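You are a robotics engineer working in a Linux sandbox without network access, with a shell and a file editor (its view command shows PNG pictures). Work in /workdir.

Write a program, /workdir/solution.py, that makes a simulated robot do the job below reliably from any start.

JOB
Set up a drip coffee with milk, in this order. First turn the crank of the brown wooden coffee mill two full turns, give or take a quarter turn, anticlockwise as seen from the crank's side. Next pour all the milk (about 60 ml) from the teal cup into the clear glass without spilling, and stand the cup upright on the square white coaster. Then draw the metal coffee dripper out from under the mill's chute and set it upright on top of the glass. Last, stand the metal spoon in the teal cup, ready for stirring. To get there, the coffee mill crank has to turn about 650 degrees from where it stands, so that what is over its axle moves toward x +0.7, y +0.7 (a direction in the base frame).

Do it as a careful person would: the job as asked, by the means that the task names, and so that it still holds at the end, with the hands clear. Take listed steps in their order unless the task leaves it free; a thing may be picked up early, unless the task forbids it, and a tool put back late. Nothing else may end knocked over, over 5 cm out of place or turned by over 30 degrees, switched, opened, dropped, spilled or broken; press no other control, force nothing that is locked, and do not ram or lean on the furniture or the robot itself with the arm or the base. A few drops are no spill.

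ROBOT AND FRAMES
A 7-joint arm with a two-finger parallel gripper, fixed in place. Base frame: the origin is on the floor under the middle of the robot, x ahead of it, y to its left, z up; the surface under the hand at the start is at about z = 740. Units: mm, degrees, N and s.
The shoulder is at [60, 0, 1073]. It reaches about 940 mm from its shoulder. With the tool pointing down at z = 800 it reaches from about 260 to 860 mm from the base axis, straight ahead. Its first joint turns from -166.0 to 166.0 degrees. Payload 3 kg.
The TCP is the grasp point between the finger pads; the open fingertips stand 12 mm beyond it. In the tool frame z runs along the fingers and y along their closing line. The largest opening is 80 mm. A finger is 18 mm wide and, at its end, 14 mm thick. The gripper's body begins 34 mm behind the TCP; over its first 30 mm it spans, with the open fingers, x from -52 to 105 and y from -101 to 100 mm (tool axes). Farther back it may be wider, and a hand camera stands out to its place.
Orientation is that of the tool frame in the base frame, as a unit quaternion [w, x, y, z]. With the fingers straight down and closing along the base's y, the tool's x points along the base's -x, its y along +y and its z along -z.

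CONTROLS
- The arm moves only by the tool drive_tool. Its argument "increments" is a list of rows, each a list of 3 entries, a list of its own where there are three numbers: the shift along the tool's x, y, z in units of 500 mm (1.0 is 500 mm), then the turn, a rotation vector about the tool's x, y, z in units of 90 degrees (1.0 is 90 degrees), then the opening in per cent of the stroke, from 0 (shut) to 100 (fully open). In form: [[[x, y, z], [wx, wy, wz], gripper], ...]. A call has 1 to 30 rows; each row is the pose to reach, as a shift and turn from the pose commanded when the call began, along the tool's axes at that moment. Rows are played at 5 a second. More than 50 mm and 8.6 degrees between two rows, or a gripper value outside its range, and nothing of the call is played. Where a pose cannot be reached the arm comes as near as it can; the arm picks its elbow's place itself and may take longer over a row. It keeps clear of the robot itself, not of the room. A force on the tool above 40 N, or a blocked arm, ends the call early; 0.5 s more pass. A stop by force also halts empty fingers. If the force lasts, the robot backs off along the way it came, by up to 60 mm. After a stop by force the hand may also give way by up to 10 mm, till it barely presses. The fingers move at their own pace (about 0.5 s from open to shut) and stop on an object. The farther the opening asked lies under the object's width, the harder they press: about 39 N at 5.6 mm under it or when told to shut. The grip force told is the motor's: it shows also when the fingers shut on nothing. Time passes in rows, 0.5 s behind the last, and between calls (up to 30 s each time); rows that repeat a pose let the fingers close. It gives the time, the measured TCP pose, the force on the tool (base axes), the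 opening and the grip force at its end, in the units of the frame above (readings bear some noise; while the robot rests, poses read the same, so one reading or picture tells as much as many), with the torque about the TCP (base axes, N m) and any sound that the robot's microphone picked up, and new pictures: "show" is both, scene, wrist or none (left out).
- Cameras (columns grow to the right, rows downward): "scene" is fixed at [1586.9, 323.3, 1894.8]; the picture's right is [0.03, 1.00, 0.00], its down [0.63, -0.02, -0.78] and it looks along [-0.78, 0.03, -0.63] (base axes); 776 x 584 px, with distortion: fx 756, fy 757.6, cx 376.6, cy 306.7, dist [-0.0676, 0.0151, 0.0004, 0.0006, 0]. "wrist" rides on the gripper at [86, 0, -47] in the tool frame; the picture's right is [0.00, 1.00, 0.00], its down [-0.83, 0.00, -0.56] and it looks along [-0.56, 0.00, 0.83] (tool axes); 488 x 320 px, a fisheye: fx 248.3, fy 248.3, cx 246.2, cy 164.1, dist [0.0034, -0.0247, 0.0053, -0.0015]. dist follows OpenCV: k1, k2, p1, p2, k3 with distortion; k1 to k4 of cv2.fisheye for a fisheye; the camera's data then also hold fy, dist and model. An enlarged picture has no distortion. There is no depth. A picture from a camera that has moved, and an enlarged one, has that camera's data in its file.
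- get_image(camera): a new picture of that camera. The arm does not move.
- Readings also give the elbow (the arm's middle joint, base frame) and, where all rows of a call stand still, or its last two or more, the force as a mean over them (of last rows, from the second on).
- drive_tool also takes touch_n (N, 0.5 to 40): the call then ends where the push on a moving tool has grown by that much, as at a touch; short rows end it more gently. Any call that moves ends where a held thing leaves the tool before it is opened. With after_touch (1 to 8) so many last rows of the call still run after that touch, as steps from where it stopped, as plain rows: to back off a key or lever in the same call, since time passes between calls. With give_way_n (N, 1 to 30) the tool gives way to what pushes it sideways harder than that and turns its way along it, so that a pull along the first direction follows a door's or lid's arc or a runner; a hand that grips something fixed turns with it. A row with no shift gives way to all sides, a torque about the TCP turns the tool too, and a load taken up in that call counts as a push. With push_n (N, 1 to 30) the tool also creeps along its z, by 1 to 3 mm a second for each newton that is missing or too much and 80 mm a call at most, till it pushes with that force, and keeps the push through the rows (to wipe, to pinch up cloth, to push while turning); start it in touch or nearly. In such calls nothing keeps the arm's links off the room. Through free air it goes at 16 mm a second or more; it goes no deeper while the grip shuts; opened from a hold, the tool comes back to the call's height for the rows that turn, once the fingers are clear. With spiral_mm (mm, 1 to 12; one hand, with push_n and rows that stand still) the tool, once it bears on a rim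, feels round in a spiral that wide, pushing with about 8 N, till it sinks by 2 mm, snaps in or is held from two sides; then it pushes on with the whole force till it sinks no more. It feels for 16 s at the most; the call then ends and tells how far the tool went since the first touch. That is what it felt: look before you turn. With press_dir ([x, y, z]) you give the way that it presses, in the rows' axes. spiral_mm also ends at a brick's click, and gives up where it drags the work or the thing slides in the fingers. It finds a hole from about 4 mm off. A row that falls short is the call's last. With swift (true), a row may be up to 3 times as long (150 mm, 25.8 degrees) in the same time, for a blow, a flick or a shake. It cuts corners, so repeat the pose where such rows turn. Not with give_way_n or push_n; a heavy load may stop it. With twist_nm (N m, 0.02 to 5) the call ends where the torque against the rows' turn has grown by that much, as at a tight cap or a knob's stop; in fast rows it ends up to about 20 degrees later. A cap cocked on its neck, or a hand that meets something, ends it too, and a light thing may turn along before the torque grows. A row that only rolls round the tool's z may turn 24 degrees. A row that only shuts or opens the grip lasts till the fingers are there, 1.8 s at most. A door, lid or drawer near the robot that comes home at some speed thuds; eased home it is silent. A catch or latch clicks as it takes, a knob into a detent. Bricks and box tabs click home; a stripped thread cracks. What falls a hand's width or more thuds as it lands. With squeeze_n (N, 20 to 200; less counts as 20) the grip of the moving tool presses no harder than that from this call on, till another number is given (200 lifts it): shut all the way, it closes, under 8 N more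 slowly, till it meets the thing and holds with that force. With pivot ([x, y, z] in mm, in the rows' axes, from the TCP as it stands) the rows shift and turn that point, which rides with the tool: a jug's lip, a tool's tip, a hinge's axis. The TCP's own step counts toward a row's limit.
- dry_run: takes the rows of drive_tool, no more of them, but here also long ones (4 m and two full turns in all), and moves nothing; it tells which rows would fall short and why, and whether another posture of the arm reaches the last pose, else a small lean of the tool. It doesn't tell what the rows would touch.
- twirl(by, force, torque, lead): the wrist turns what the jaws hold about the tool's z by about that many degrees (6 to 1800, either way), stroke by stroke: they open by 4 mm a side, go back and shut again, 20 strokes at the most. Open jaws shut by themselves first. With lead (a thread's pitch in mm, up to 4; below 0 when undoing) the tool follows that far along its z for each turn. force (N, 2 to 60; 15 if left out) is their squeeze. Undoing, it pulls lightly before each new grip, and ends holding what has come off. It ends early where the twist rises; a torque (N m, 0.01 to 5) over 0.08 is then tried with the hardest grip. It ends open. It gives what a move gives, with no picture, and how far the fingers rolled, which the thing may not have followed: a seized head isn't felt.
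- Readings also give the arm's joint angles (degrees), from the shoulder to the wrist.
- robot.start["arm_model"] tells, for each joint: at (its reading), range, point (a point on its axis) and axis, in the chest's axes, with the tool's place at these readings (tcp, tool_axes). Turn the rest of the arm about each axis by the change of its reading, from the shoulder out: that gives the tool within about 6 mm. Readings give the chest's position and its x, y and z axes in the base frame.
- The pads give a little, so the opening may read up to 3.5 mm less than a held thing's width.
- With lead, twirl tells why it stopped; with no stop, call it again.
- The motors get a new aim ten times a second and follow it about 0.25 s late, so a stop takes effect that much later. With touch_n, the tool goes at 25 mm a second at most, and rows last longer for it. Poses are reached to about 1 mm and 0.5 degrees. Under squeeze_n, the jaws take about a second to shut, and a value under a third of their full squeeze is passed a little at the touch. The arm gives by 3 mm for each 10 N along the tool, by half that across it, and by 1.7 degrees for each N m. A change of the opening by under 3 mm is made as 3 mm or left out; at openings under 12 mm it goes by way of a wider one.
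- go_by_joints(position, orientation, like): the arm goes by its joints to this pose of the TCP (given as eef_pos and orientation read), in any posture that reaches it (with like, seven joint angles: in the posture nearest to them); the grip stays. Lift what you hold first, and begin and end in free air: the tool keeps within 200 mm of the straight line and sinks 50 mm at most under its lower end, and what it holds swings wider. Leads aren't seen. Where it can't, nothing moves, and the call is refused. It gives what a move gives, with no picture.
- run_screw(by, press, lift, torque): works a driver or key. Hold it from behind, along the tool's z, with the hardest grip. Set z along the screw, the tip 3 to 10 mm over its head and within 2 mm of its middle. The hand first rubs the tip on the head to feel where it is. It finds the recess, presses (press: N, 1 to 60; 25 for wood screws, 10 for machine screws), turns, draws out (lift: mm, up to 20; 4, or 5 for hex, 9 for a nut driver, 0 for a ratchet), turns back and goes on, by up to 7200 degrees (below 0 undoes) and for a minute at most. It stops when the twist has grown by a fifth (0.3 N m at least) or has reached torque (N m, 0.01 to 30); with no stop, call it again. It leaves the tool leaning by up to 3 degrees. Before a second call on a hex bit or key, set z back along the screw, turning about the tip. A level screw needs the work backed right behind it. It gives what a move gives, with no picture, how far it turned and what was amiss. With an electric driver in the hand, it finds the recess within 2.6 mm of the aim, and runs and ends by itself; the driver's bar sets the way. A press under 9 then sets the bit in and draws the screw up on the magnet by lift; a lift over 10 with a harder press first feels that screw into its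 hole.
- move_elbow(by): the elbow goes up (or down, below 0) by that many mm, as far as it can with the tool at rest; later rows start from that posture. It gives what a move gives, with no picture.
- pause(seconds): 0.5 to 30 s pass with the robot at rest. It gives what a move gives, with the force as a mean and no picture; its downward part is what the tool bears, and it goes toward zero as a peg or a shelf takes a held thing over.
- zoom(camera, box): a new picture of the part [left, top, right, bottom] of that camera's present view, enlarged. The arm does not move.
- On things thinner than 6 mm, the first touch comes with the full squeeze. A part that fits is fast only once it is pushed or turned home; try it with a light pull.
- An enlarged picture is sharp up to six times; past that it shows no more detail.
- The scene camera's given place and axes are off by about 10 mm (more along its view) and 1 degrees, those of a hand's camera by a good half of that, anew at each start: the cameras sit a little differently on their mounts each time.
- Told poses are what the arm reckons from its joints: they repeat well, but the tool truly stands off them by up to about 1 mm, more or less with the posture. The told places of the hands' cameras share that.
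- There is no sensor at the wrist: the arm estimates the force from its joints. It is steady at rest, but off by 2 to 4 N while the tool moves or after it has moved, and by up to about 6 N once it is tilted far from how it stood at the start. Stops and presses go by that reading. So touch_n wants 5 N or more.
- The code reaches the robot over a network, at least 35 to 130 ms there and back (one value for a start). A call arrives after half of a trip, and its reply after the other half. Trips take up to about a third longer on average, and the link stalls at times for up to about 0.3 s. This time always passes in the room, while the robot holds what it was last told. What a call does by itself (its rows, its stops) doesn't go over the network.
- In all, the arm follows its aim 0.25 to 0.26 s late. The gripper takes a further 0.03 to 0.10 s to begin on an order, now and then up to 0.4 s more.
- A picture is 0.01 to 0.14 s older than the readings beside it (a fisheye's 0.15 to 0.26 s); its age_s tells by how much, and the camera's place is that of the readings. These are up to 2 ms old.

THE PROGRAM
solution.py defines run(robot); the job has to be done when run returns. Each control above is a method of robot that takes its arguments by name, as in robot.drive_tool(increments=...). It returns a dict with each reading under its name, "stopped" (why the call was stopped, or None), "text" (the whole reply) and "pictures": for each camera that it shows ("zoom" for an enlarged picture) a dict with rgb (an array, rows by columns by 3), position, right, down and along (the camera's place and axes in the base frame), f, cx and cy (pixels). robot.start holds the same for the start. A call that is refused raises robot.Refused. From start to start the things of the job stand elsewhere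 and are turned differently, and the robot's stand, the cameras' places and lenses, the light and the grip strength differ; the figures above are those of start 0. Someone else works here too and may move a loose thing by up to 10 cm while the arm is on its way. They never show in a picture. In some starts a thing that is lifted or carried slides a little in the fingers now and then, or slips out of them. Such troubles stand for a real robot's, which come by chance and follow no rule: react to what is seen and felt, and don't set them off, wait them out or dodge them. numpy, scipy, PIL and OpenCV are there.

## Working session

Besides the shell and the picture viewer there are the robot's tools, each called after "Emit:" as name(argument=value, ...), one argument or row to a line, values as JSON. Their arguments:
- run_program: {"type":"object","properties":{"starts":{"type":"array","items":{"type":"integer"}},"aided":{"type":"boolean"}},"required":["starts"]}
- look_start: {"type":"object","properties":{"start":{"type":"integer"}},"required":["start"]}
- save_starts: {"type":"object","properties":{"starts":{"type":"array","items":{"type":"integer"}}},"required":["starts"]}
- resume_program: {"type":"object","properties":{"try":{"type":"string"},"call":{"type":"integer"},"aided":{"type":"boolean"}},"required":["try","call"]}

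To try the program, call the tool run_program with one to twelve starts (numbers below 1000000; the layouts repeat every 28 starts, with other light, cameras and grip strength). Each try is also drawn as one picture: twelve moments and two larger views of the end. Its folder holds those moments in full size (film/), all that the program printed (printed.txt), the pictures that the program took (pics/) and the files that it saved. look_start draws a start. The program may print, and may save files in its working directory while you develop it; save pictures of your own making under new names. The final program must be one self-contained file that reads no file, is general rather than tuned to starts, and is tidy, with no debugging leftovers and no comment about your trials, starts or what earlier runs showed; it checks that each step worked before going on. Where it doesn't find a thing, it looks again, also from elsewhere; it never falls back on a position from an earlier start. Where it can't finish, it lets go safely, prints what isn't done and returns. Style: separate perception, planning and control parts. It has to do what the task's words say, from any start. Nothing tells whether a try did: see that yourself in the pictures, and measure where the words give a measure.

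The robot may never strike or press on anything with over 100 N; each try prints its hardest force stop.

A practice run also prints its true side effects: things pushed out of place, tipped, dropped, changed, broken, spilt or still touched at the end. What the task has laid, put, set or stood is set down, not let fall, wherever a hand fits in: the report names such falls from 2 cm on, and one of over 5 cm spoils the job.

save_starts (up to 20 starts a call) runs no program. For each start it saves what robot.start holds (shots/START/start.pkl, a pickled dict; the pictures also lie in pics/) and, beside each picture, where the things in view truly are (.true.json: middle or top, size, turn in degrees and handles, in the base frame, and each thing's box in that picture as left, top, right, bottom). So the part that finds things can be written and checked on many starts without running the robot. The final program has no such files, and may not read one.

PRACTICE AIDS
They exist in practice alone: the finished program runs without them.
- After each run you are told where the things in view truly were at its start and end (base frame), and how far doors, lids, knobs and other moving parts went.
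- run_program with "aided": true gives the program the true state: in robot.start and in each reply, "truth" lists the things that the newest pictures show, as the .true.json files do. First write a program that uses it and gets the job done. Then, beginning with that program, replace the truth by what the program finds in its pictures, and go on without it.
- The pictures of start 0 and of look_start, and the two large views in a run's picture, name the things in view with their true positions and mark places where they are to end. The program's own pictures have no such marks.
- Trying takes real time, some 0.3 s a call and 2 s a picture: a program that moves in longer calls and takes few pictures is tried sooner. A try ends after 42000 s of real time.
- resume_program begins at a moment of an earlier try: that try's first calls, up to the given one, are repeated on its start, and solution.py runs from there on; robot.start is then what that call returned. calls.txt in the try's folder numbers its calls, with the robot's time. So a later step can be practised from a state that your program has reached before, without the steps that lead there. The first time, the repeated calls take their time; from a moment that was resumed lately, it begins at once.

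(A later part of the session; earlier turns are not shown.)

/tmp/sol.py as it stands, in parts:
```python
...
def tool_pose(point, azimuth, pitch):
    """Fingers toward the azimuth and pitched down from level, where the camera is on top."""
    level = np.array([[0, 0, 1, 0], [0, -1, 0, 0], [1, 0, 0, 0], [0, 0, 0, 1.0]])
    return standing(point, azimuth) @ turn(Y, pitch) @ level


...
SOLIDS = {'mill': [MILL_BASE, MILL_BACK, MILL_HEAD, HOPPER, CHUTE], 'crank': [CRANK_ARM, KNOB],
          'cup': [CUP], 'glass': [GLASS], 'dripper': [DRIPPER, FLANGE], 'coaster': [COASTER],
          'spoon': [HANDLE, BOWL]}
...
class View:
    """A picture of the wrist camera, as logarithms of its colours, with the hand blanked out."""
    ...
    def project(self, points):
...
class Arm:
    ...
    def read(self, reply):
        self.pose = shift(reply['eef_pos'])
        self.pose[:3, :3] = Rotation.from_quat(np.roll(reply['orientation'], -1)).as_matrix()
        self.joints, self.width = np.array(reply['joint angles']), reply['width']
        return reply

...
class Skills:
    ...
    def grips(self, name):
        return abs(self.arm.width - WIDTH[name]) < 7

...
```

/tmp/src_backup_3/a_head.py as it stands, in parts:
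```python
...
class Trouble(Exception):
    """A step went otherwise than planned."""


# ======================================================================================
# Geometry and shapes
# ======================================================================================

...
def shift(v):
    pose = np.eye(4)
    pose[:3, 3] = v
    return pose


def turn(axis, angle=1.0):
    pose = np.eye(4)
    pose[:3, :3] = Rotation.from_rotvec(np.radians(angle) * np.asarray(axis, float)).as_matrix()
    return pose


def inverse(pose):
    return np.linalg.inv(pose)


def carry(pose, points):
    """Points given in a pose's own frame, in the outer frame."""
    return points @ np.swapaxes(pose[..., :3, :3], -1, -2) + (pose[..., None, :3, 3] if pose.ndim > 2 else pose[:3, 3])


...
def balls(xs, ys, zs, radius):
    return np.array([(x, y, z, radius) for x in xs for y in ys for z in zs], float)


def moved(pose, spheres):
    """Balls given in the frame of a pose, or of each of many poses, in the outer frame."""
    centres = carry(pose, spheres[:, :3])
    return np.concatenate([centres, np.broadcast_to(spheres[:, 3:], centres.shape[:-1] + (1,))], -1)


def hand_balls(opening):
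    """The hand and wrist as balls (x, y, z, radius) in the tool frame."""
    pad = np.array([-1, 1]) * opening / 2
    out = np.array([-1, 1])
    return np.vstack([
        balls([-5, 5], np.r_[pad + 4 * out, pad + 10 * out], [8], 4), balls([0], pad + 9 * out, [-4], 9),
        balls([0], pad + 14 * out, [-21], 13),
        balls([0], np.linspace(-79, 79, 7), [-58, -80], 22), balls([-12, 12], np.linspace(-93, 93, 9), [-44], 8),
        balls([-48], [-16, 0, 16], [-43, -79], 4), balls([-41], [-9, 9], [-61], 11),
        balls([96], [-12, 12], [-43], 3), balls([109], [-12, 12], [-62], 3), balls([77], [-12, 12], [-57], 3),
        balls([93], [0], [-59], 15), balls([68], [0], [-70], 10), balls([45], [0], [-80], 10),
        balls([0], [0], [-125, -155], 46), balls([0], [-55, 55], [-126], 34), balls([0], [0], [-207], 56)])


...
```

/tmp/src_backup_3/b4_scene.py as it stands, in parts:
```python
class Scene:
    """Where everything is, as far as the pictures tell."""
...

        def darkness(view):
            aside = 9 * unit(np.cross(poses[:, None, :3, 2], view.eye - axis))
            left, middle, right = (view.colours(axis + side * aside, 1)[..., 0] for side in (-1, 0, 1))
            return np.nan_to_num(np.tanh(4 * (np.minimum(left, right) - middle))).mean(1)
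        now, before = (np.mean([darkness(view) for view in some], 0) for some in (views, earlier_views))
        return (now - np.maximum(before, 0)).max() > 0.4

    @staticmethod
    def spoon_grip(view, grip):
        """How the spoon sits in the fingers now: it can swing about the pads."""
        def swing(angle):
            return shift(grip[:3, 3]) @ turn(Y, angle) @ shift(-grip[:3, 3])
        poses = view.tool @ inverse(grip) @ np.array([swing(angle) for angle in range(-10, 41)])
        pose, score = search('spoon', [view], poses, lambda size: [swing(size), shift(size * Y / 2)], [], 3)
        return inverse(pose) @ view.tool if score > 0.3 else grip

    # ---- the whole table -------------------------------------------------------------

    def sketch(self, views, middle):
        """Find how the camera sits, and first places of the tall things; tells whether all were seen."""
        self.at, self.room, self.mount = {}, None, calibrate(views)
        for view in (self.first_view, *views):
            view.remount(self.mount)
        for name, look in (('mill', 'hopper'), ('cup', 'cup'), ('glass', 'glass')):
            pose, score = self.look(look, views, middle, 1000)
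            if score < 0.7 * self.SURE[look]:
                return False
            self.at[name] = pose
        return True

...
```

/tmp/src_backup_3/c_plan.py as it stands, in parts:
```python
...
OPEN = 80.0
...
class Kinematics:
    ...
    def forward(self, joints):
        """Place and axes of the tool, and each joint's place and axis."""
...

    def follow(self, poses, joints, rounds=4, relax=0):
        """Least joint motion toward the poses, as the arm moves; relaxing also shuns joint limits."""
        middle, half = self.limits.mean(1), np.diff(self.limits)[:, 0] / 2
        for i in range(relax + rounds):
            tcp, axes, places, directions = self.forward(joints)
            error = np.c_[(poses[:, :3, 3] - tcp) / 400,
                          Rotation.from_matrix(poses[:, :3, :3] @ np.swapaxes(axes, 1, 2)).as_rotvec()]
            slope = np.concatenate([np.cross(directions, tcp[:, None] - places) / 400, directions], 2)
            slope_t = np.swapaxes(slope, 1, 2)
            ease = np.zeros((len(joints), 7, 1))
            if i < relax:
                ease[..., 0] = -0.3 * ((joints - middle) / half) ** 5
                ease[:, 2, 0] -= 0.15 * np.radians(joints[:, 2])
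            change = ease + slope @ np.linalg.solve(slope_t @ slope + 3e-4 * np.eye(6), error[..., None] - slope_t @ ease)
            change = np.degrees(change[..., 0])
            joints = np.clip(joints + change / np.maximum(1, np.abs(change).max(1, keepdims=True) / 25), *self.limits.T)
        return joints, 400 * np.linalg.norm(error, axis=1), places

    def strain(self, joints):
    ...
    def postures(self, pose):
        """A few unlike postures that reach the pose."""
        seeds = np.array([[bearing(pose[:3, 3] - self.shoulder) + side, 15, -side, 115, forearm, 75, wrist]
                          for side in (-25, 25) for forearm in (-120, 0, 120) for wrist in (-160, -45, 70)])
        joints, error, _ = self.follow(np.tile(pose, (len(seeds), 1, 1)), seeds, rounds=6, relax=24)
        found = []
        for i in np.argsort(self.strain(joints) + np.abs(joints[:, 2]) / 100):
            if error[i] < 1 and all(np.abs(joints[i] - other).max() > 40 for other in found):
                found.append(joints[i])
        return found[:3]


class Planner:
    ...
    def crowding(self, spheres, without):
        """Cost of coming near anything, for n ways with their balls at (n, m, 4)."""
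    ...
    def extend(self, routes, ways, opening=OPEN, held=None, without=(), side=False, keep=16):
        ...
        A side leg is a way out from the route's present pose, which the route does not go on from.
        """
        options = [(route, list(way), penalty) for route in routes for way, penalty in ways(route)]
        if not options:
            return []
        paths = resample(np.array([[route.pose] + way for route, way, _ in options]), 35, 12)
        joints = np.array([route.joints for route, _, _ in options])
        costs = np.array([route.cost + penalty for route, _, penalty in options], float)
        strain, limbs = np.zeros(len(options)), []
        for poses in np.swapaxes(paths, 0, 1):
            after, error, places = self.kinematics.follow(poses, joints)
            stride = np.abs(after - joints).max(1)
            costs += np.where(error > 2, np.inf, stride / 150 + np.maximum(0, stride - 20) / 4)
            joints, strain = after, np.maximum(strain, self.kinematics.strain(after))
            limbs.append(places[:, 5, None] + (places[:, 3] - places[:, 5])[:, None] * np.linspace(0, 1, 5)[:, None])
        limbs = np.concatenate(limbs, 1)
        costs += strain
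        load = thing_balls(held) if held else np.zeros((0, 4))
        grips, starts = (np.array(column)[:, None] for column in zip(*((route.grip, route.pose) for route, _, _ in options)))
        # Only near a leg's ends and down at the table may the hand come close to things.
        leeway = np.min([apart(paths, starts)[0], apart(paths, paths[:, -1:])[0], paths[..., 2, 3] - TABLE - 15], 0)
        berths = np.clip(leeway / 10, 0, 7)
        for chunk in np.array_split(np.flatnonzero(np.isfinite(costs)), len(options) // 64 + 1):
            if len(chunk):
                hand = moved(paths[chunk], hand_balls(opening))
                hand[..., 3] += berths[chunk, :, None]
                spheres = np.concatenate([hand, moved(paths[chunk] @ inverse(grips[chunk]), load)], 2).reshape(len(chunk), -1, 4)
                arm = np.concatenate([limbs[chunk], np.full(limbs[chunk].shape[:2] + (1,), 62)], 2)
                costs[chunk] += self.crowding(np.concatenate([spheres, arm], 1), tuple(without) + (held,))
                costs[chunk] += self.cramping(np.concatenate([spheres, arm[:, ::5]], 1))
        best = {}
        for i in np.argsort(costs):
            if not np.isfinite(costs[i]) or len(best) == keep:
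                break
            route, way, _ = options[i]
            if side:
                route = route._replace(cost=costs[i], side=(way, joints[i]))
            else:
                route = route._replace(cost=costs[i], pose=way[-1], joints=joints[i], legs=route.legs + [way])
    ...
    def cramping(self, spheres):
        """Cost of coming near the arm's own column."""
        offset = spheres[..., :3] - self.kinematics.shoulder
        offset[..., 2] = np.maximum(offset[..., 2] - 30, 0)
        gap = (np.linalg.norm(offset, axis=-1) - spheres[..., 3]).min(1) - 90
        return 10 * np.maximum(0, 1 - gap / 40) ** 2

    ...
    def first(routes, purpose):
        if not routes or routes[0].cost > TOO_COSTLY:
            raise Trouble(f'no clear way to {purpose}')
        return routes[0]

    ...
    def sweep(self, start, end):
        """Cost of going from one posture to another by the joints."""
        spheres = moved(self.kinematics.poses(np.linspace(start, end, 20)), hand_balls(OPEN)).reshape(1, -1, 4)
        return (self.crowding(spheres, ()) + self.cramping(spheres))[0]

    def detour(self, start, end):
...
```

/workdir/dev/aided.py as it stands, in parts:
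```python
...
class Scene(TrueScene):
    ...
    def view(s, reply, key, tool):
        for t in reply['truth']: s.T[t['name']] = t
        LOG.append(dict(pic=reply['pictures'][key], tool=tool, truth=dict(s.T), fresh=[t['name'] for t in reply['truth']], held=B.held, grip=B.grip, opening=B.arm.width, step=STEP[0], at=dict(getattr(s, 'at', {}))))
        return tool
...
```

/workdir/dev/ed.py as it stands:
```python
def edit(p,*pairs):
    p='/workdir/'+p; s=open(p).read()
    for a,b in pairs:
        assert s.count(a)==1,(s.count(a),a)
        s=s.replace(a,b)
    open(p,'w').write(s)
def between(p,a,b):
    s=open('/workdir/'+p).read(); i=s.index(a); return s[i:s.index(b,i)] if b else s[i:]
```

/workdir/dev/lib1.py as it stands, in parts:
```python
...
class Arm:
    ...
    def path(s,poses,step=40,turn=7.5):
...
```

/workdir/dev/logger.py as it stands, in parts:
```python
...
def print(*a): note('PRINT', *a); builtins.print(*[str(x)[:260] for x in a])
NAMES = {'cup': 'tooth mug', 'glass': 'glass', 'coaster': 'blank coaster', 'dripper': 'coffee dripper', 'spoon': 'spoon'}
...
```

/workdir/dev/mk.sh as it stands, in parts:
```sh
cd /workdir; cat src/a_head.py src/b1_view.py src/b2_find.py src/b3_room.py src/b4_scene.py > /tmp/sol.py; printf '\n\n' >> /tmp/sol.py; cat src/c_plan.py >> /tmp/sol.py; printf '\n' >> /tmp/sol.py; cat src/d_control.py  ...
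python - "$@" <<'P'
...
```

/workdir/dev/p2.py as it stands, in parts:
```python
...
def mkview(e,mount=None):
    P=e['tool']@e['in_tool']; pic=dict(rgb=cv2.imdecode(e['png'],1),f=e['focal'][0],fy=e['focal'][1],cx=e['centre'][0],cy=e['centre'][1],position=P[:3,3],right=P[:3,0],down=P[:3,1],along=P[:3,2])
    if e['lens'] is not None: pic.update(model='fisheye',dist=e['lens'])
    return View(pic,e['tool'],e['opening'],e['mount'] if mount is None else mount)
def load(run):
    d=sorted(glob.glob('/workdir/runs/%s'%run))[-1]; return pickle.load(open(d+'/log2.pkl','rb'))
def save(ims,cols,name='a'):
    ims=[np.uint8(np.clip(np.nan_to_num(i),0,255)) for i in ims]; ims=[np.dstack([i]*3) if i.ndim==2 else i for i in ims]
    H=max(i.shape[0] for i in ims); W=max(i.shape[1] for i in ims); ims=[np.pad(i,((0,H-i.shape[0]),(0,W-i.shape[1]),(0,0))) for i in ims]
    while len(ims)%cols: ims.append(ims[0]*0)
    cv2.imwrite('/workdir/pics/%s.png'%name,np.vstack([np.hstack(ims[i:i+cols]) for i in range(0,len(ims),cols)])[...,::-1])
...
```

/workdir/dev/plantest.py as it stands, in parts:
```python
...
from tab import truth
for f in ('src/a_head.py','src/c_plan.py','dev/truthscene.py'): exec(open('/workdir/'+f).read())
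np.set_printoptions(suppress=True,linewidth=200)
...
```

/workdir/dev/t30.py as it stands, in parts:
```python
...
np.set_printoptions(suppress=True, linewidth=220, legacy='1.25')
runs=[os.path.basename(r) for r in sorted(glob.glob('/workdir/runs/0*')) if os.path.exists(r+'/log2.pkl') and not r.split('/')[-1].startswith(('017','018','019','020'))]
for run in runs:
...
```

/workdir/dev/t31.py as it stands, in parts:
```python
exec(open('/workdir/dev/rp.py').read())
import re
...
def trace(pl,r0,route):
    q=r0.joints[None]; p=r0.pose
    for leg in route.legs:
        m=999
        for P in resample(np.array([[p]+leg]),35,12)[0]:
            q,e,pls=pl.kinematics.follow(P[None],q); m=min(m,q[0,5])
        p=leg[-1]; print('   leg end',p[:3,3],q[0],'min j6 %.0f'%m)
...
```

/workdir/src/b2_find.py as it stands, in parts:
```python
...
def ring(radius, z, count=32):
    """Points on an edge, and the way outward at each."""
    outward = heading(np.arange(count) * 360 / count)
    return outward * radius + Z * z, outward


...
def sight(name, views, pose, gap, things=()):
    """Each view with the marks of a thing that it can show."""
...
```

View /workdir/pics/a.png

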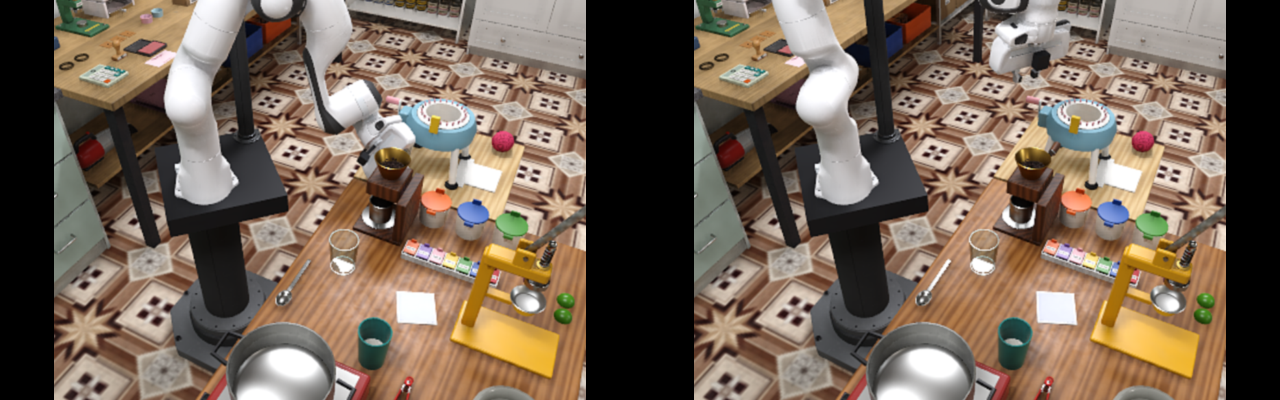

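```bash
cd /workdir && python - <<'P'
exec(open('dev/ed.py').read())
edit('src/a_head.py',
("balls([0], [0], [-207], 56)])","balls([0], [0], [-207, -240], 56)])"),
('''    """A step went otherwise than planned."""
''','''    """A step went otherwise than planned."""


class NoWay(Trouble):
    """No clear way was found."""
'''))
edit('src/c_plan.py',
('''    def follow(self, poses''','''    def forearm_balls(self, joints):
        """From the wrist to the elbow; toward the wrist the forearm bulges to one side."""
        _, _, places, directions = self.forward(joints)
        spans = np.stack([places[:, 3] - places[:, 5], -directions[:, 4], directions[:, 5]], 1)
        table = np.array([(share, 0, 0, 60) for share in np.linspace(0, 1, 5)]
                         + [(0, 0, 82, 52), (0, 55, 92, 34), (0, 110, 85, 34), (0, 160, 45, 48)])
        return np.dstack([places[:, 5, None] + table[:, :3] @ spans, np.tile(table[:, 3], (len(joints), 1))])

    def follow(self, poses'''),
("        return joints, 400 * np.linalg.norm(error, axis=1), places\n","        return joints, 400 * np.linalg.norm(error, axis=1)\n"),
("        joints, error, _ = self.follow(","        joints, error = self.follow("),
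("            after, error, places = self.kinematics.follow(poses, joints)","            after, error = self.kinematics.follow(poses, joints)"),
("            limbs.append(places[:, 5, None] + (places[:, 3] - places[:, 5])[:, None] * np.linspace(0, 1, 5)[:, None])\n        limbs = np.concatenate(limbs, 1)\n",
 "            forearms.append(self.kinematics.forearm_balls(after))\n        forearms = np.stack(forearms, 1)\n"),
("strain, limbs = np.zeros(len(options)), []","strain, forearms = np.zeros(len(options)), []"),
("""                spheres = np.concatenate([hand, moved(paths[chunk] @ inverse(grips[chunk]), load)], 2).reshape(len(chunk), -1, 4)
                arm = np.concatenate([limbs[chunk], np.full(limbs[chunk].shape[:2] + (1,), 62)], 2)
                costs[chunk] += self.crowding(np.concatenate([spheres, arm], 1), tuple(without) + (held,))
                costs[chunk] += self.cramping(np.concatenate([spheres, arm[:, ::5]], 1))
""","""                spheres = np.concatenate([hand, moved(paths[chunk] @ inverse(grips[chunk]), load), forearms[chunk, :, :1]], 2)
                costs[chunk] += self.cramping(spheres.reshape(len(chunk), -1, 4))
                spheres = np.concatenate([spheres, forearms[chunk] + [0, 0, 0, 6]], 2)
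                costs[chunk] += self.crowding(spheres.reshape(len(chunk), -1, 4), (*without, held))
"""),
("            raise Trouble(f'no clear way to {purpose}')","            raise NoWay(f'no clear way to {purpose}')"),
("""        spheres = moved(self.kinematics.poses(np.linspace(start, end, 20)), hand_balls(OPEN)).reshape(1, -1, 4)
        return (self.crowding(spheres, ()) + self.cramping(spheres))[0]
""","""        postures = np.linspace(start, end, 20)
        hand = moved(self.kinematics.poses(postures), hand_balls(OPEN)).reshape(1, -1, 4)
        forearm = self.kinematics.forearm_balls(postures).reshape(1, -1, 4)
        return (self.crowding(np.hstack([hand, forearm]), ()) + self.cramping(hand))[0]
"""))
s=open('src/b4_scene.py').read()
a=s.index('    @staticmethod\n    def spoon_grip'); b=s.index('    # ---- the whole table')
s=s[:a]+'''    @staticmethod
    def grip_on(name, view, grip):
        """How a held thing sits in the fingers now, if that is seen: it can slide between the pads and swing about them."""
        def swing(angle):
            return shift(grip[:3, 3]) @ turn(Y, angle) @ shift(-grip[:3, 3])

        def nudges(size):
            return [swing(size), shift(size * X), shift(size * Y / 2), shift(size * Z)]
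        slides = product(range(-8, 9, 4), [0], [0] if name == 'spoon' else range(-28, 5, 4))
        swings = [swing(angle) for angle in (range(-10, 41, 2) if name == 'spoon' else range(-15, 16, 5))]
        poses = view.tool @ inverse(grip) @ np.array([shift(slide) @ swung for slide in slides for swung in swings])
        pose, score = search(name, [view], poses, nudges, [], 3)
        return inverse(pose) @ view.tool if score > 0.3 else None

'''+s[b:]
open('src/b4_scene.py','w').write(s)
P
sed -i 's/q,e,pls=pl.kinematics.follow/q,e=pl.kinematics.follow/' dev/t31.py
cat > dev/t33.py <<'P'
exec(open('/workdir/dev/rp.py').read())
np.set_printoptions(suppress=True, linewidth=220, legacy='1.25',precision=1)
_search=search
def search(*a,**k):
    global SC; r=_search(*a,**k); SC=r[1]; return r
runs=[os.path.basename(r) for r in sorted(glob.glob('/workdir/runs/0*')) if os.path.exists(r+'/log2.pkl') and not r.split('/')[-1].startswith(('017','018','019','020'))]
ims=[]
for run in runs:
    L=load(run); done={}
    for i,e in enumerate(L):
        n=e['held']
        if not n or e['lens'] is None or NAMES[n] not in e['fresh'] or done.get(n,0)>=2 or (len(sys.argv)>1 and n not in sys.argv): continue
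        done[n]=done.get(n,0)+1
        v=mkview(e); t=e['truth'][NAMES[n]]; t0=time.time(); g=Scene.grip_on(n,v,e['grip']); h={'cup':50,'dripper':30,'spoon':5}[n]
        off=lambda g:np.array(t['centre'])-carry(v.tool@inverse(g),Z*h)
        tilt=lambda g:np.degrees(np.arccos((v.tool@inverse(g))[2,2]))
        print(run[2:].replace('start',''),i,n[:3],'%.2f'%SC,'before',off(e['grip']).round(),'after',off(g).round() if g is not None else None,'tilt',t.get('tilt'),'%.0f'%tilt(e['grip']),'%.0f'%tilt(g) if g is not None else '')
P
time python dev/t33.py
```

```text
5_9 30 cup 0.67 before [ 1. -0.  1.] after [-6.  1.  3.] tilt 39 40 34
5_9 32 cup 0.77 before [1. 1. 1.] after [-6.  0.  1.] tilt 1 0 7
5_9 53 dri 0.63 before [ 0. -1. -1.] after [ 1.  1. -0.] tilt 0 0 3
5_9 54 dri 0.54 before [-0. -0. -0.] after [-1.  1. -0.] tilt 0 0 3
6_1 27 cup 0.74 before [ 0.  4. -3.] after [-1. -8.  1.] tilt 40 40 33
6_1 29 cup 0.83 before [6. 1. 0.] after [-6. -1. -1.] tilt 1 0 7
6_22 26 cup 0.74 before [-1.  0.  1.] after [-3.  9.  2.] tilt 0 0 8
6_22 27 cup 0.67 before [-1. -0.  0.] after [-4. 10.  7.] tilt 40 40 26
6_22 50 dri 0.67 before [-1.  1.  0.] after [-2.  1. -1.] tilt 0 0 0
6_22 51 dri 0.59 before [-0.  1. -0.] after [-2.  1. -1.] tilt 0 0 0
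6_22 66 spo 0.69 before [-0. -1. -0.] after [ 0. -1. -0.] tilt 0 0 3
6_22 68 spo 0.21 before [ 0. -2. -1.] after None tilt 74 77 
6_4 31 cup 0.64 before [-0. -1.  0.] after [ 4. 10.  5.] tilt 40 40 26
6_4 33 cup 0.82 before [ 1. -1.  0.] after [ -2. -10.  -3.] tilt 0 0 12
6_7 26 cup 0.69 before [ 1. -0.  0.] after [14.  6. -4.] tilt 0 0 17
6_7 27 cup 0.79 before [1. 0. 0.] after [ 5. -1. -0.] tilt 40 40 36
6_7 50 dri 0.77 before [-0.  1. -0.] after [ 1. -1. -3.] tilt 0 0 0
6_7 51 dri 0.62 before [-0.  1.  0.] after [ 1. -0. -1.] tilt 0 0 1
6_7 60 spo 0.71 before [ 2. -1. -0.] after [ 2.  0. -1.] tilt 0 0 2
6_7 61 spo 0.71 before [ 2. -0. -0.] after [ 2.  0. -1.] tilt 0 0 2
1_0 26 cup 0.76 before [ 1. -0.  0.] after [-6.  7.  5.] tilt 1 0 10
1_0 27 cup 0.70 before [ 1. -0. -1.] after [-3.  8.  8.] tilt 40 40 27
1_0 48 dri 0.70 before [2. 0. 0.] after [ 0.  2. -0.] tilt 0 0 0
1_0 49 dri 0.62 before [1. 0. 0.] after [-1.  1. -1.] tilt 0 0 0
1_0 58 spo 0.62 before [ 2. -1.  0.] after [ 2. -1. -0.] tilt 0 0 2
1_0 60 spo 0.12 before [ 1.  1. -2.] after None tilt 78 77 
1_1 27 cup 0.67 before [ 12.  -5. -20.] after [ 1. -7.  0.] tilt 42 40 34
1_1 29 cup 0.83 before [  6.  -3. -23.] after [-1. -2.  1.] tilt 3 0 1
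1_10 27 cup 0.77 before [ 0. -0.  0.] after [ 4. -1.  1.] tilt 40 40 36
1_10 48 dri 0.82 before [-1.  1.  1.] after [-2.  1. -4.] tilt 0 0 0
1_10 49 dri 0.86 before [-1.  1.  1.] after [-6.  7. -5.] tilt 0 0 24
1_10 64 spo 0.74 before [-0. -0. -0.] after [-2. -4. -4.] tilt 0 0 4
1_10 66 spo 0.14 before [-0.  3. -0.] after None tilt 80 77 
1_20 26 cup 0.72 before [ 0. -1.  0.] after [  3. -13.  -3.] tilt 0 0 14
1_20 27 cup 0.61 before [ 0. -1.  1.] after [-1.  0.  2.] tilt 40 40 40
1_20 64 dri 0.56 before [ 0. -1.  0.] after [ 2. -2.  7.] tilt 0 0 1
1_20 65 dri 0.60 before [ 0. -1. -0.] after [ 0. -1. -0.] tilt 0 0 0
1_20 74 spo 0.62 before [ 1. -2. -0.] after [ 2. -5. -7.] tilt 0 0 1
1_20 76 spo 0.08 before [ 1.  1. -2.] after None tilt 78 77 
1_22 26 cup 0.75 before [ 0. -1. -0.] after [-2.  8. -2.] tilt 1 0 7
1_22 27 cup 0.66 before [-0. -1. -1.] after [-0.  1. -1.] tilt 40 40 40
1_22 48 dri 0.69 before [ 6. -3.  5.] after [-1.  1. -1.] tilt 5 0 6
1_22 49 dri 0.56 before [ 6. -2.  6.] after [ 0.  2. -1.] tilt 5 0 5
1_22 70 spo 0.75 before [ 0. -1. -1.] after [  2.  -3. -11.] tilt 1 0 9
1_22 72 spo 0.07 before [-2.  2. -2.] after None tilt 78 77 
1_5 27 cup 0.68 before [-0.  0. -0.] after [ 6. 11.  4.] tilt 40 40 26
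1_5 30 cup 0.87 before [ 4. -0. -0.] after [-2.  2.  1.] tilt 1 0 3
1_5 49 dri 0.72 before [ 2.  1. -1.] after [ 0.  0. -2.] tilt 1 0 1
1_5 50 dri 0.62 before [ 2.  0. -0.] after [ 1. -0. -2.] tilt 1 0 1
1_5 65 spo 0.59 before [-0.  1. -0.] after [-11.   8.  -3.] tilt 0 0 8
1_5 67 spo 0.24 before [ 4. -2. -1.] after None tilt 81 77 
1_7 31 cup 0.79 before [-0. -0. -1.] after [ 4.  1. -2.] tilt 40 40 35
1_7 33 cup 0.83 before [1. 0. 0.] after [-0. -2. -1.] tilt 0 0 4
1_7 52 dri 0.76 before [-2. -1.  0.] after [-0. -2. -2.] tilt 0 0 1
1_7 53 dri 0.65 before [-1. -1.  1.] after [-0. -2. -2.] tilt 0 0 1
1_7 62 spo 0.72 before [ 0. -4.  1.] after [ 2. -3. -0.] tilt 0 0 1
1_7 63 spo 0.73 before [ 2. -4.  1.] after [ 2. -3. -0.] tilt 0 1 1
real	0m2.370s
user	0m2.423s
sys	0m0.125s
```

```bash
cd /workdir && python - <<'P'
exec(open('dev/ed.py').read())
s=open('src/b4_scene.py').read()
a=s.index('    @staticmethod\n    def grip_on'); b=s.index('    # ---- the whole table')
s=s[:a]+'''    @staticmethod
    def grip_on(name, view, grip):
        """How a held thing sits in the fingers now, if that is seen: the spoon swings about the pads, the others slide."""
        def swing(angle):
            return shift(grip[:3, 3]) @ turn(Y, angle) @ shift(-grip[:3, 3])

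        def nudges(size):
            return [shift(size * Y / 2)] + ([swing(size)] if name == 'spoon' else [shift(size * X), shift(size * Z)])
        if name == 'spoon':
            moves = [swing(angle) for angle in range(-10, 41)]
        else:
            moves = [shift(slide) for slide in product(range(-10, 11, 2), [0], range(-30, 7, 2))]
        pose, score = search(name, [view], view.tool @ inverse(grip) @ np.array(moves), nudges, [], 3)
        return inverse(pose) @ view.tool if score > 0.35 else None

'''+s[b:]
open('src/b4_scene.py','w').write(s)
P
python dev/t33.py cup dripper | awk '{print}' | cut -c1-90 | sed 's/before//; s/after/>/; s/  */ /g' | paste - - | head -30
cat > dev/t34.py <<'P'
exec(open('/workdir/dev/t33.py').read().split('runs=')[0])
import json
L=load('021_start4'); mount=L[25]['mount']; grip=tool_pose([-3,0,85],0,52)
for f in sorted(glob.glob('/workdir/runs/022_start4/pics/*wrist.json'))[-7:]:
    j=json.load(open(f)); j=j.get('camera',j); P=shift(j['position']); P[:3,:3]=Rotation.from_matrix(np.c_[j['right'],j['down'],j['along']]).as_matrix()
    j['rgb']=cv2.imread(f[:-4]+'png')[...,::-1]; v=View(j,P@inverse(L[25]['in_tool']),66,mount); g=Scene.grip_on('cup',v,grip)
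    print(f[-16:],v.tool[:3,3],'%.2f'%SC,(g-grip)[:3,3])
P
python dev/t34.py
```

```text
5_9 30 cup 0.65 [ 1. -0. 1.] > [-0. 0. 1.] tilt 39 40 40	5_9 32 cup 0.76 [1. 1. 1.] > [-0. 1. -1.] tilt 1 0 0
5_9 53 dri 0.58 [ 0. -1. -1.] > [ 1. 1. -4.] tilt 0 0 0	5_9 54 dri 0.50 [-0. -0. -0.] > [-0. 2. -0.] tilt 0 0 0
6_1 27 cup 0.73 [ 0. 4. -3.] > [-3. -0. -0.] tilt 40 40 40	6_1 29 cup 0.84 [6. 1. 0.] > [ 0. -0. 0.] tilt 1 0 0
6_22 26 cup 0.74 [-1. 0. 1.] > [1. 2. 3.] tilt 0 0 0	6_22 27 cup 0.65 [-1. -0. 0.] > [ 0. -1. 2.] tilt 40 40 40
6_22 50 dri 0.66 [-1. 1. 0.] > [-2. 2. -2.] tilt 0 0 0	6_22 51 dri 0.59 [-0. 1. -0.] > [-1. 1. -2.] tilt 0 0 0
6_4 31 cup 0.62 [-0. -1. 0.] > [ 1. -0. -1.] tilt 40 40 40	6_4 33 cup 0.80 [ 1. -1. 0.] > [-0. -0. -0.] tilt 0 0 0
6_7 26 cup 0.69 [ 1. -0. 0.] > [ 2. -2. -0.] tilt 0 0 0	6_7 27 cup 0.78 [1. 0. 0.] > [ 1. -3. -2.] tilt 40 40 40
6_7 50 dri 0.77 [-0. 1. -0.] > [ 1. -1. -3.] tilt 0 0 0	6_7 51 dri 0.61 [-0. 1. 0.] > [ 1. -0. -3.] tilt 0 0 0
1_0 26 cup 0.73 [ 1. -0. 0.] > [2. 2. 5.] tilt 1 0 0	1_0 27 cup 0.68 [ 1. -0. -1.] > [ 8. -0. 4.] tilt 40 40 40
1_0 48 dri 0.70 [2. 0. 0.] > [ 0. 2. -0.] tilt 0 0 0	1_0 49 dri 0.62 [1. 0. 0.] > [-1. 1. -1.] tilt 0 0 0
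1_1 27 cup 0.67 [ 12. -5. -20.] > [0. 2. 1.] tilt 42 40 40	1_1 29 cup 0.82 [ 6. -3. -23.] > [-0. -2. 1.] tilt 3 0 0
1_10 27 cup 0.78 [ 0. -0. 0.] > [ 1. -1. -3.] tilt 40 40 40	1_10 48 dri 0.82 [-1. 1. 1.] > [-2. 1. -4.] tilt 0 0 0
1_10 49 dri 0.72 [-1. 1. 1.] > [-1. 1. -5.] tilt 0 0 0	1_20 26 cup 0.70 [ 0. -1. 0.] > [ 0. -2. 2.] tilt 0 0 0
1_20 27 cup 0.61 [ 0. -1. 1.] > [-3. 2. 5.] tilt 40 40 40	1_20 64 dri 0.58 [ 0. -1. 0.] > [ 1. -1. -1.] tilt 0 0 0
1_20 65 dri 0.60 [ 0. -1. -0.] > [ 0. -0. 0.] tilt 0 0 0	1_22 26 cup 0.74 [ 0. -1. -0.] > [ 1. 2. -1.] tilt 1 0 0
1_22 27 cup 0.66 [-0. -1. -1.] > [-0. 1. -1.] tilt 40 40 40	1_22 48 dri 0.45 [ 6. -3. 5.] > [ 1. 0. -5.] tilt 5 0 0
1_22 49 dri 0.43 [ 6. -2. 6.] > [ 3. -1. -0.] tilt 5 0 0	1_5 27 cup 0.65 [-0. 0. -0.] > [ 1. -0. -1.] tilt 40 40 40
1_5 30 cup 0.87 [ 4. -0. -0.] > [1. 1. 1.] tilt 1 0 0	1_5 49 dri 0.72 [ 2. 1. -1.] > [ 0. 0. -2.] tilt 1 0 0
1_5 50 dri 0.62 [ 2. 0. -0.] > [ 1. -0. -1.] tilt 1 0 0	1_7 31 cup 0.79 [-0. -0. -1.] > [ 0. -1. -3.] tilt 40 40 40
1_7 33 cup 0.82 [1. 0. 0.] > [ 1. 1. -3.] tilt 0 0 0	1_7 52 dri 0.76 [-2. -1. 0.] > [-0. -2. -3.] tilt 0 0 0
1_7 53 dri 0.64 [-1. -1. 1.] > [ 0. -2. -2.] tilt 0 0 0	
s/179_wrist.json [  97.4 -540.2  824.4] 0.58 [-0.5 -0.1 -4. ]
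s/183_wrist.json [  96.8 -540.   849.7] 0.62 [ 2.5 -0.3 25.5]
s/186_wrist.json [  97.  -540.4  869.1] 0.63 [ 2.5 -0.3 25.5]
s/189_wrist.json [  97.6 -540.3  889. ] 0.61 [ 1.8  1.  24.7]
s/192_wrist.json [  97.3 -540.8  909.1] 0.71 [ 1.2 -1.1 24.2]
s/195_wrist.json [  96.9 -540.2  929.3] 0.70 [ 1.5 -1.5 24.8]
s/198_wrist.json [  97.  -540.6  949. ] 0.70 [ 1.5 -1.4 25. ]
```

```bash
cd /workdir && cat > dev/t35.py <<'P'
exec(open('/workdir/dev/rp.py').read())
np.set_printoptions(suppress=True, linewidth=220, legacy='1.25',precision=1)
import matplotlib
P
cat > dev/t35.py <<'P'
exec(open('/workdir/dev/rp.py').read())
ims=[]
for run,i in (('021_start0',27),('021_start20',27),('021_start7',33),('021_start10',49),('021_start7',52),('021_start22',48)):
    L=load(run); e=L[i]; v=mkview(e); n=e['held']; g=Scene.grip_on(n,v,e['grip'])
    im=cv2.resize(v.rgb,None,fx=2,fy=2,interpolation=cv2.INTER_CUBIC); im[cv2.resize(v.open,None,fx=2,fy=2)==0]//=2
    for G,c in ((e['grip'],(0,255,0)),(g,(255,0,0))):
        P=v.tool@inverse(G)
        for r in ((35.2,31.5) if n=='cup' else (29.6,32)):
            for p in v.project(carry(P,ring(r,SOLIDS[n][0].top,40)[0])): cv2.circle(im,tuple(np.int32(p*2+1)),1,c,-1)
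    ims.append(im[190:,250:730])
save(ims,3)
P
python dev/t35.py
```

```text
(no output)
```

View /workdir/pics/a.png

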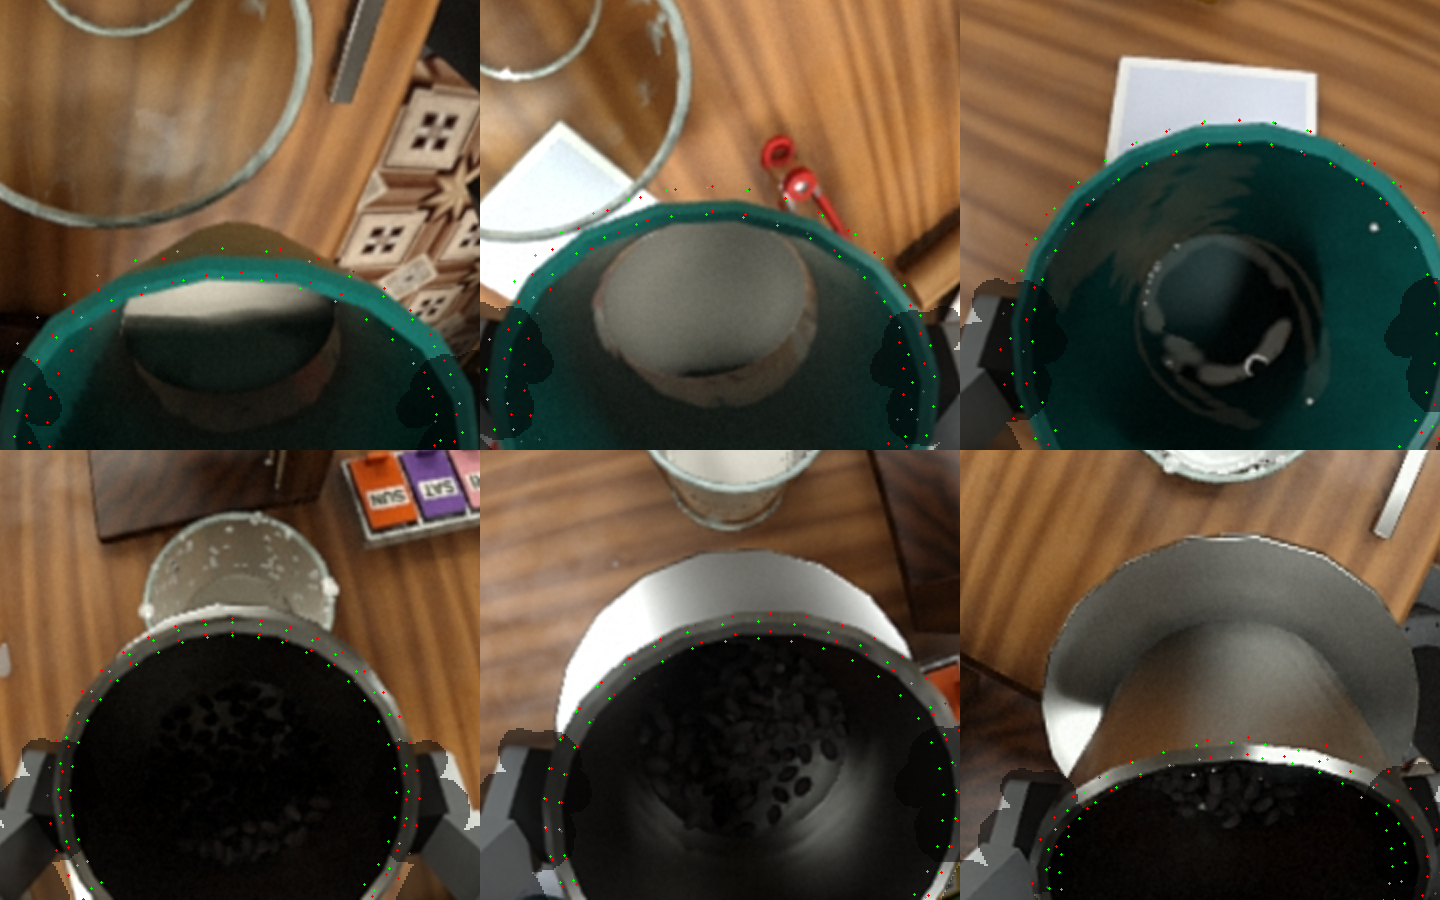

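```bash
cd /workdir && python - <<'P'
exec(open('dev/ed.py').read())
edit('src/b4_scene.py',
('''"""How a held thing sits in the fingers now, if that is seen: the spoon swings about the pads, the others slide."""''',
 '''"""How a held thing sits in the fingers, if plainly otherwise than before: the spoon swings, the others slide."""'''),
("""        pose, score = search(name, [view], view.tool @ inverse(grip) @ np.array(moves), nudges, [], 3)
        return inverse(pose) @ view.tool if score > 0.35 else None
""","""        before = view.tool @ inverse(grip)
        pose, score = search(name, [view], before @ np.array(moves), nudges, [], 3)
        if score < 0.35:
            return grip
        then, now = agreement(sight(name, [view], pose, 2.5, [(name, pose)] * (name == 'dripper')), np.array([before, pose]), 1.2)
        return inverse(pose) @ view.tool if then < 0.7 * now else grip
"""))
P
cat > dev/t36.py <<'P'
exec(open('/workdir/dev/t33.py').read().split('runs=')[0])
_ag=agreement
def agreement(s,p,b):
    global AG; AG=_ag(s,p,b); return AG
runs=[os.path.basename(r) for r in sorted(glob.glob('/workdir/runs/0*')) if os.path.exists(r+'/log2.pkl') and not r.split('/')[-1].startswith(('017','018','019','020'))]
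out={}
for run in runs:
    L=load(run)
    for i,e in enumerate(L):
        n=e['held']
        if not n or e['lens'] is None or NAMES[n] not in e['fresh'] or (run=='021_start1' and i>30): continue
        v=mkview(e); t=e['truth'][NAMES[n]]; g=Scene.grip_on(n,v,e['grip']); h={'cup':50,'dripper':30,'spoon':5}[n]
        off=lambda g:np.linalg.norm(np.array(t['centre'])-carry(v.tool@inverse(g),Z*h))
        if len(AG)==2: out.setdefault(n,[]).append('%.2f:%.0f>%.0f'%(AG[0]/AG[1],off(e['grip']),off(g)))
for n in out: print(n,*sorted(out[n]))
P
python dev/t36.py; python dev/t34.py
```

```text
cup 0.14:5>3 0.27:6>0 0.34:4>2 0.44:24>2 0.52:24>2 0.82:4>4 0.83:2>2 0.84:1>1 0.85:1>1 0.89:1>1 0.89:2>2 0.91:1>1 0.91:1>1 0.91:2>2 0.92:1>1 0.92:1>1 0.92:1>1 0.92:1>1 0.92:1>1 0.92:2>2 0.93:1>1 0.93:2>2 0.94:1>1 0.94:1>1 0.94:1>1 0.95:1>1 0.97:0>0 0.98:0>0 0.98:1>1 0.99:1>1 1.00:1>1 1.00:1>1 1.00:1>1 1.00:5>5
dripper 0.67:9>5 0.80:9>9 0.89:1>1 0.90:1>1 0.90:2>2 0.91:2>2 0.92:1>1 0.92:2>2 0.92:2>2 0.93:1>1 0.93:1>1 0.93:2>2 0.93:2>2 0.94:2>2 0.94:2>2 0.95:1>1 0.96:1>1 0.96:1>1
spoon 0.87:1>1 0.90:2>2 0.90:7>7 0.92:1>1 0.94:4>4 0.98:1>1 0.98:1>1 0.98:2>2 0.98:2>2 0.98:2>2 0.99:2>2 1.00:2>2 1.00:2>2 1.00:3>3 1.00:3>3 1.00:3>3 1.00:3>3 1.00:4>4 1.00:4>4 1.00:5>5 1.00:6>6 1.04:3>3
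s/179_wrist.json [  97.4 -540.2  824.4] 0.58 [0. 0. 0.]
s/183_wrist.json [  96.8 -540.   849.7] 0.62 [0. 0. 0.]
s/186_wrist.json [  97.  -540.4  869.1] 0.63 [0. 0. 0.]
s/189_wrist.json [  97.6 -540.3  889. ] 0.61 [0. 0. 0.]
s/192_wrist.json [  97.3 -540.8  909.1] 0.71 [0. 0. 0.]
s/195_wrist.json [  96.9 -540.2  929.3] 0.70 [0. 0. 0.]
s/198_wrist.json [  97.  -540.6  949. ] 0.70 [0. 0. 0.]
```

```bash
cd /workdir && cat >> dev/t34.py <<'P'
    for gap,blur in ((2.5,1.2),(1.5,0.75),(1,0.5)):
        print('   ',[round(float(x),2) for x in agreement(sight('cup',[v],v.tool@inverse(grip),gap),np.array([v.tool@inverse(grip)@shift(m) for m in ([0,0,0],[-2,0,-25])]),blur)],end='')
    print()
im=cv2.resize(v.rgb,None,fx=2,fy=2,interpolation=cv2.INTER_CUBIC); im[cv2.resize(v.open,None,fx=2,fy=2)==0]//=2
for m,c in (([0,0,0],(0,255,0)),([-2,0,-25],(255,0,0))):
    for p in v.project(carry(v.tool@inverse(grip)@shift(m),ring(35.2,100,40)[0])): cv2.circle(im,tuple(np.int32(p*2+1)),2,c,-1)
save([im[200:]],1)
P
python dev/t34.py | head -8
```

```text
s/179_wrist.json [  97.4 -540.2  824.4] 0.58 [0. 0. 0.]
    [0.64, 0.07]    [0.55, 0.02]    [0.46, 0.03]
s/183_wrist.json [  96.8 -540.   849.7] 0.62 [0. 0. 0.]
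    [0.53, 0.65]    [0.43, 0.6]    [0.27, 0.57]
s/186_wrist.json [  97.  -540.4  869.1] 0.63 [0. 0. 0.]
    [0.55, 0.66]    [0.44, 0.61]    [0.28, 0.57]
s/189_wrist.json [  97.6 -540.3  889. ] 0.61 [0. 0. 0.]
    [0.55, 0.66]    [0.44, 0.61]    [0.27, 0.57]
```

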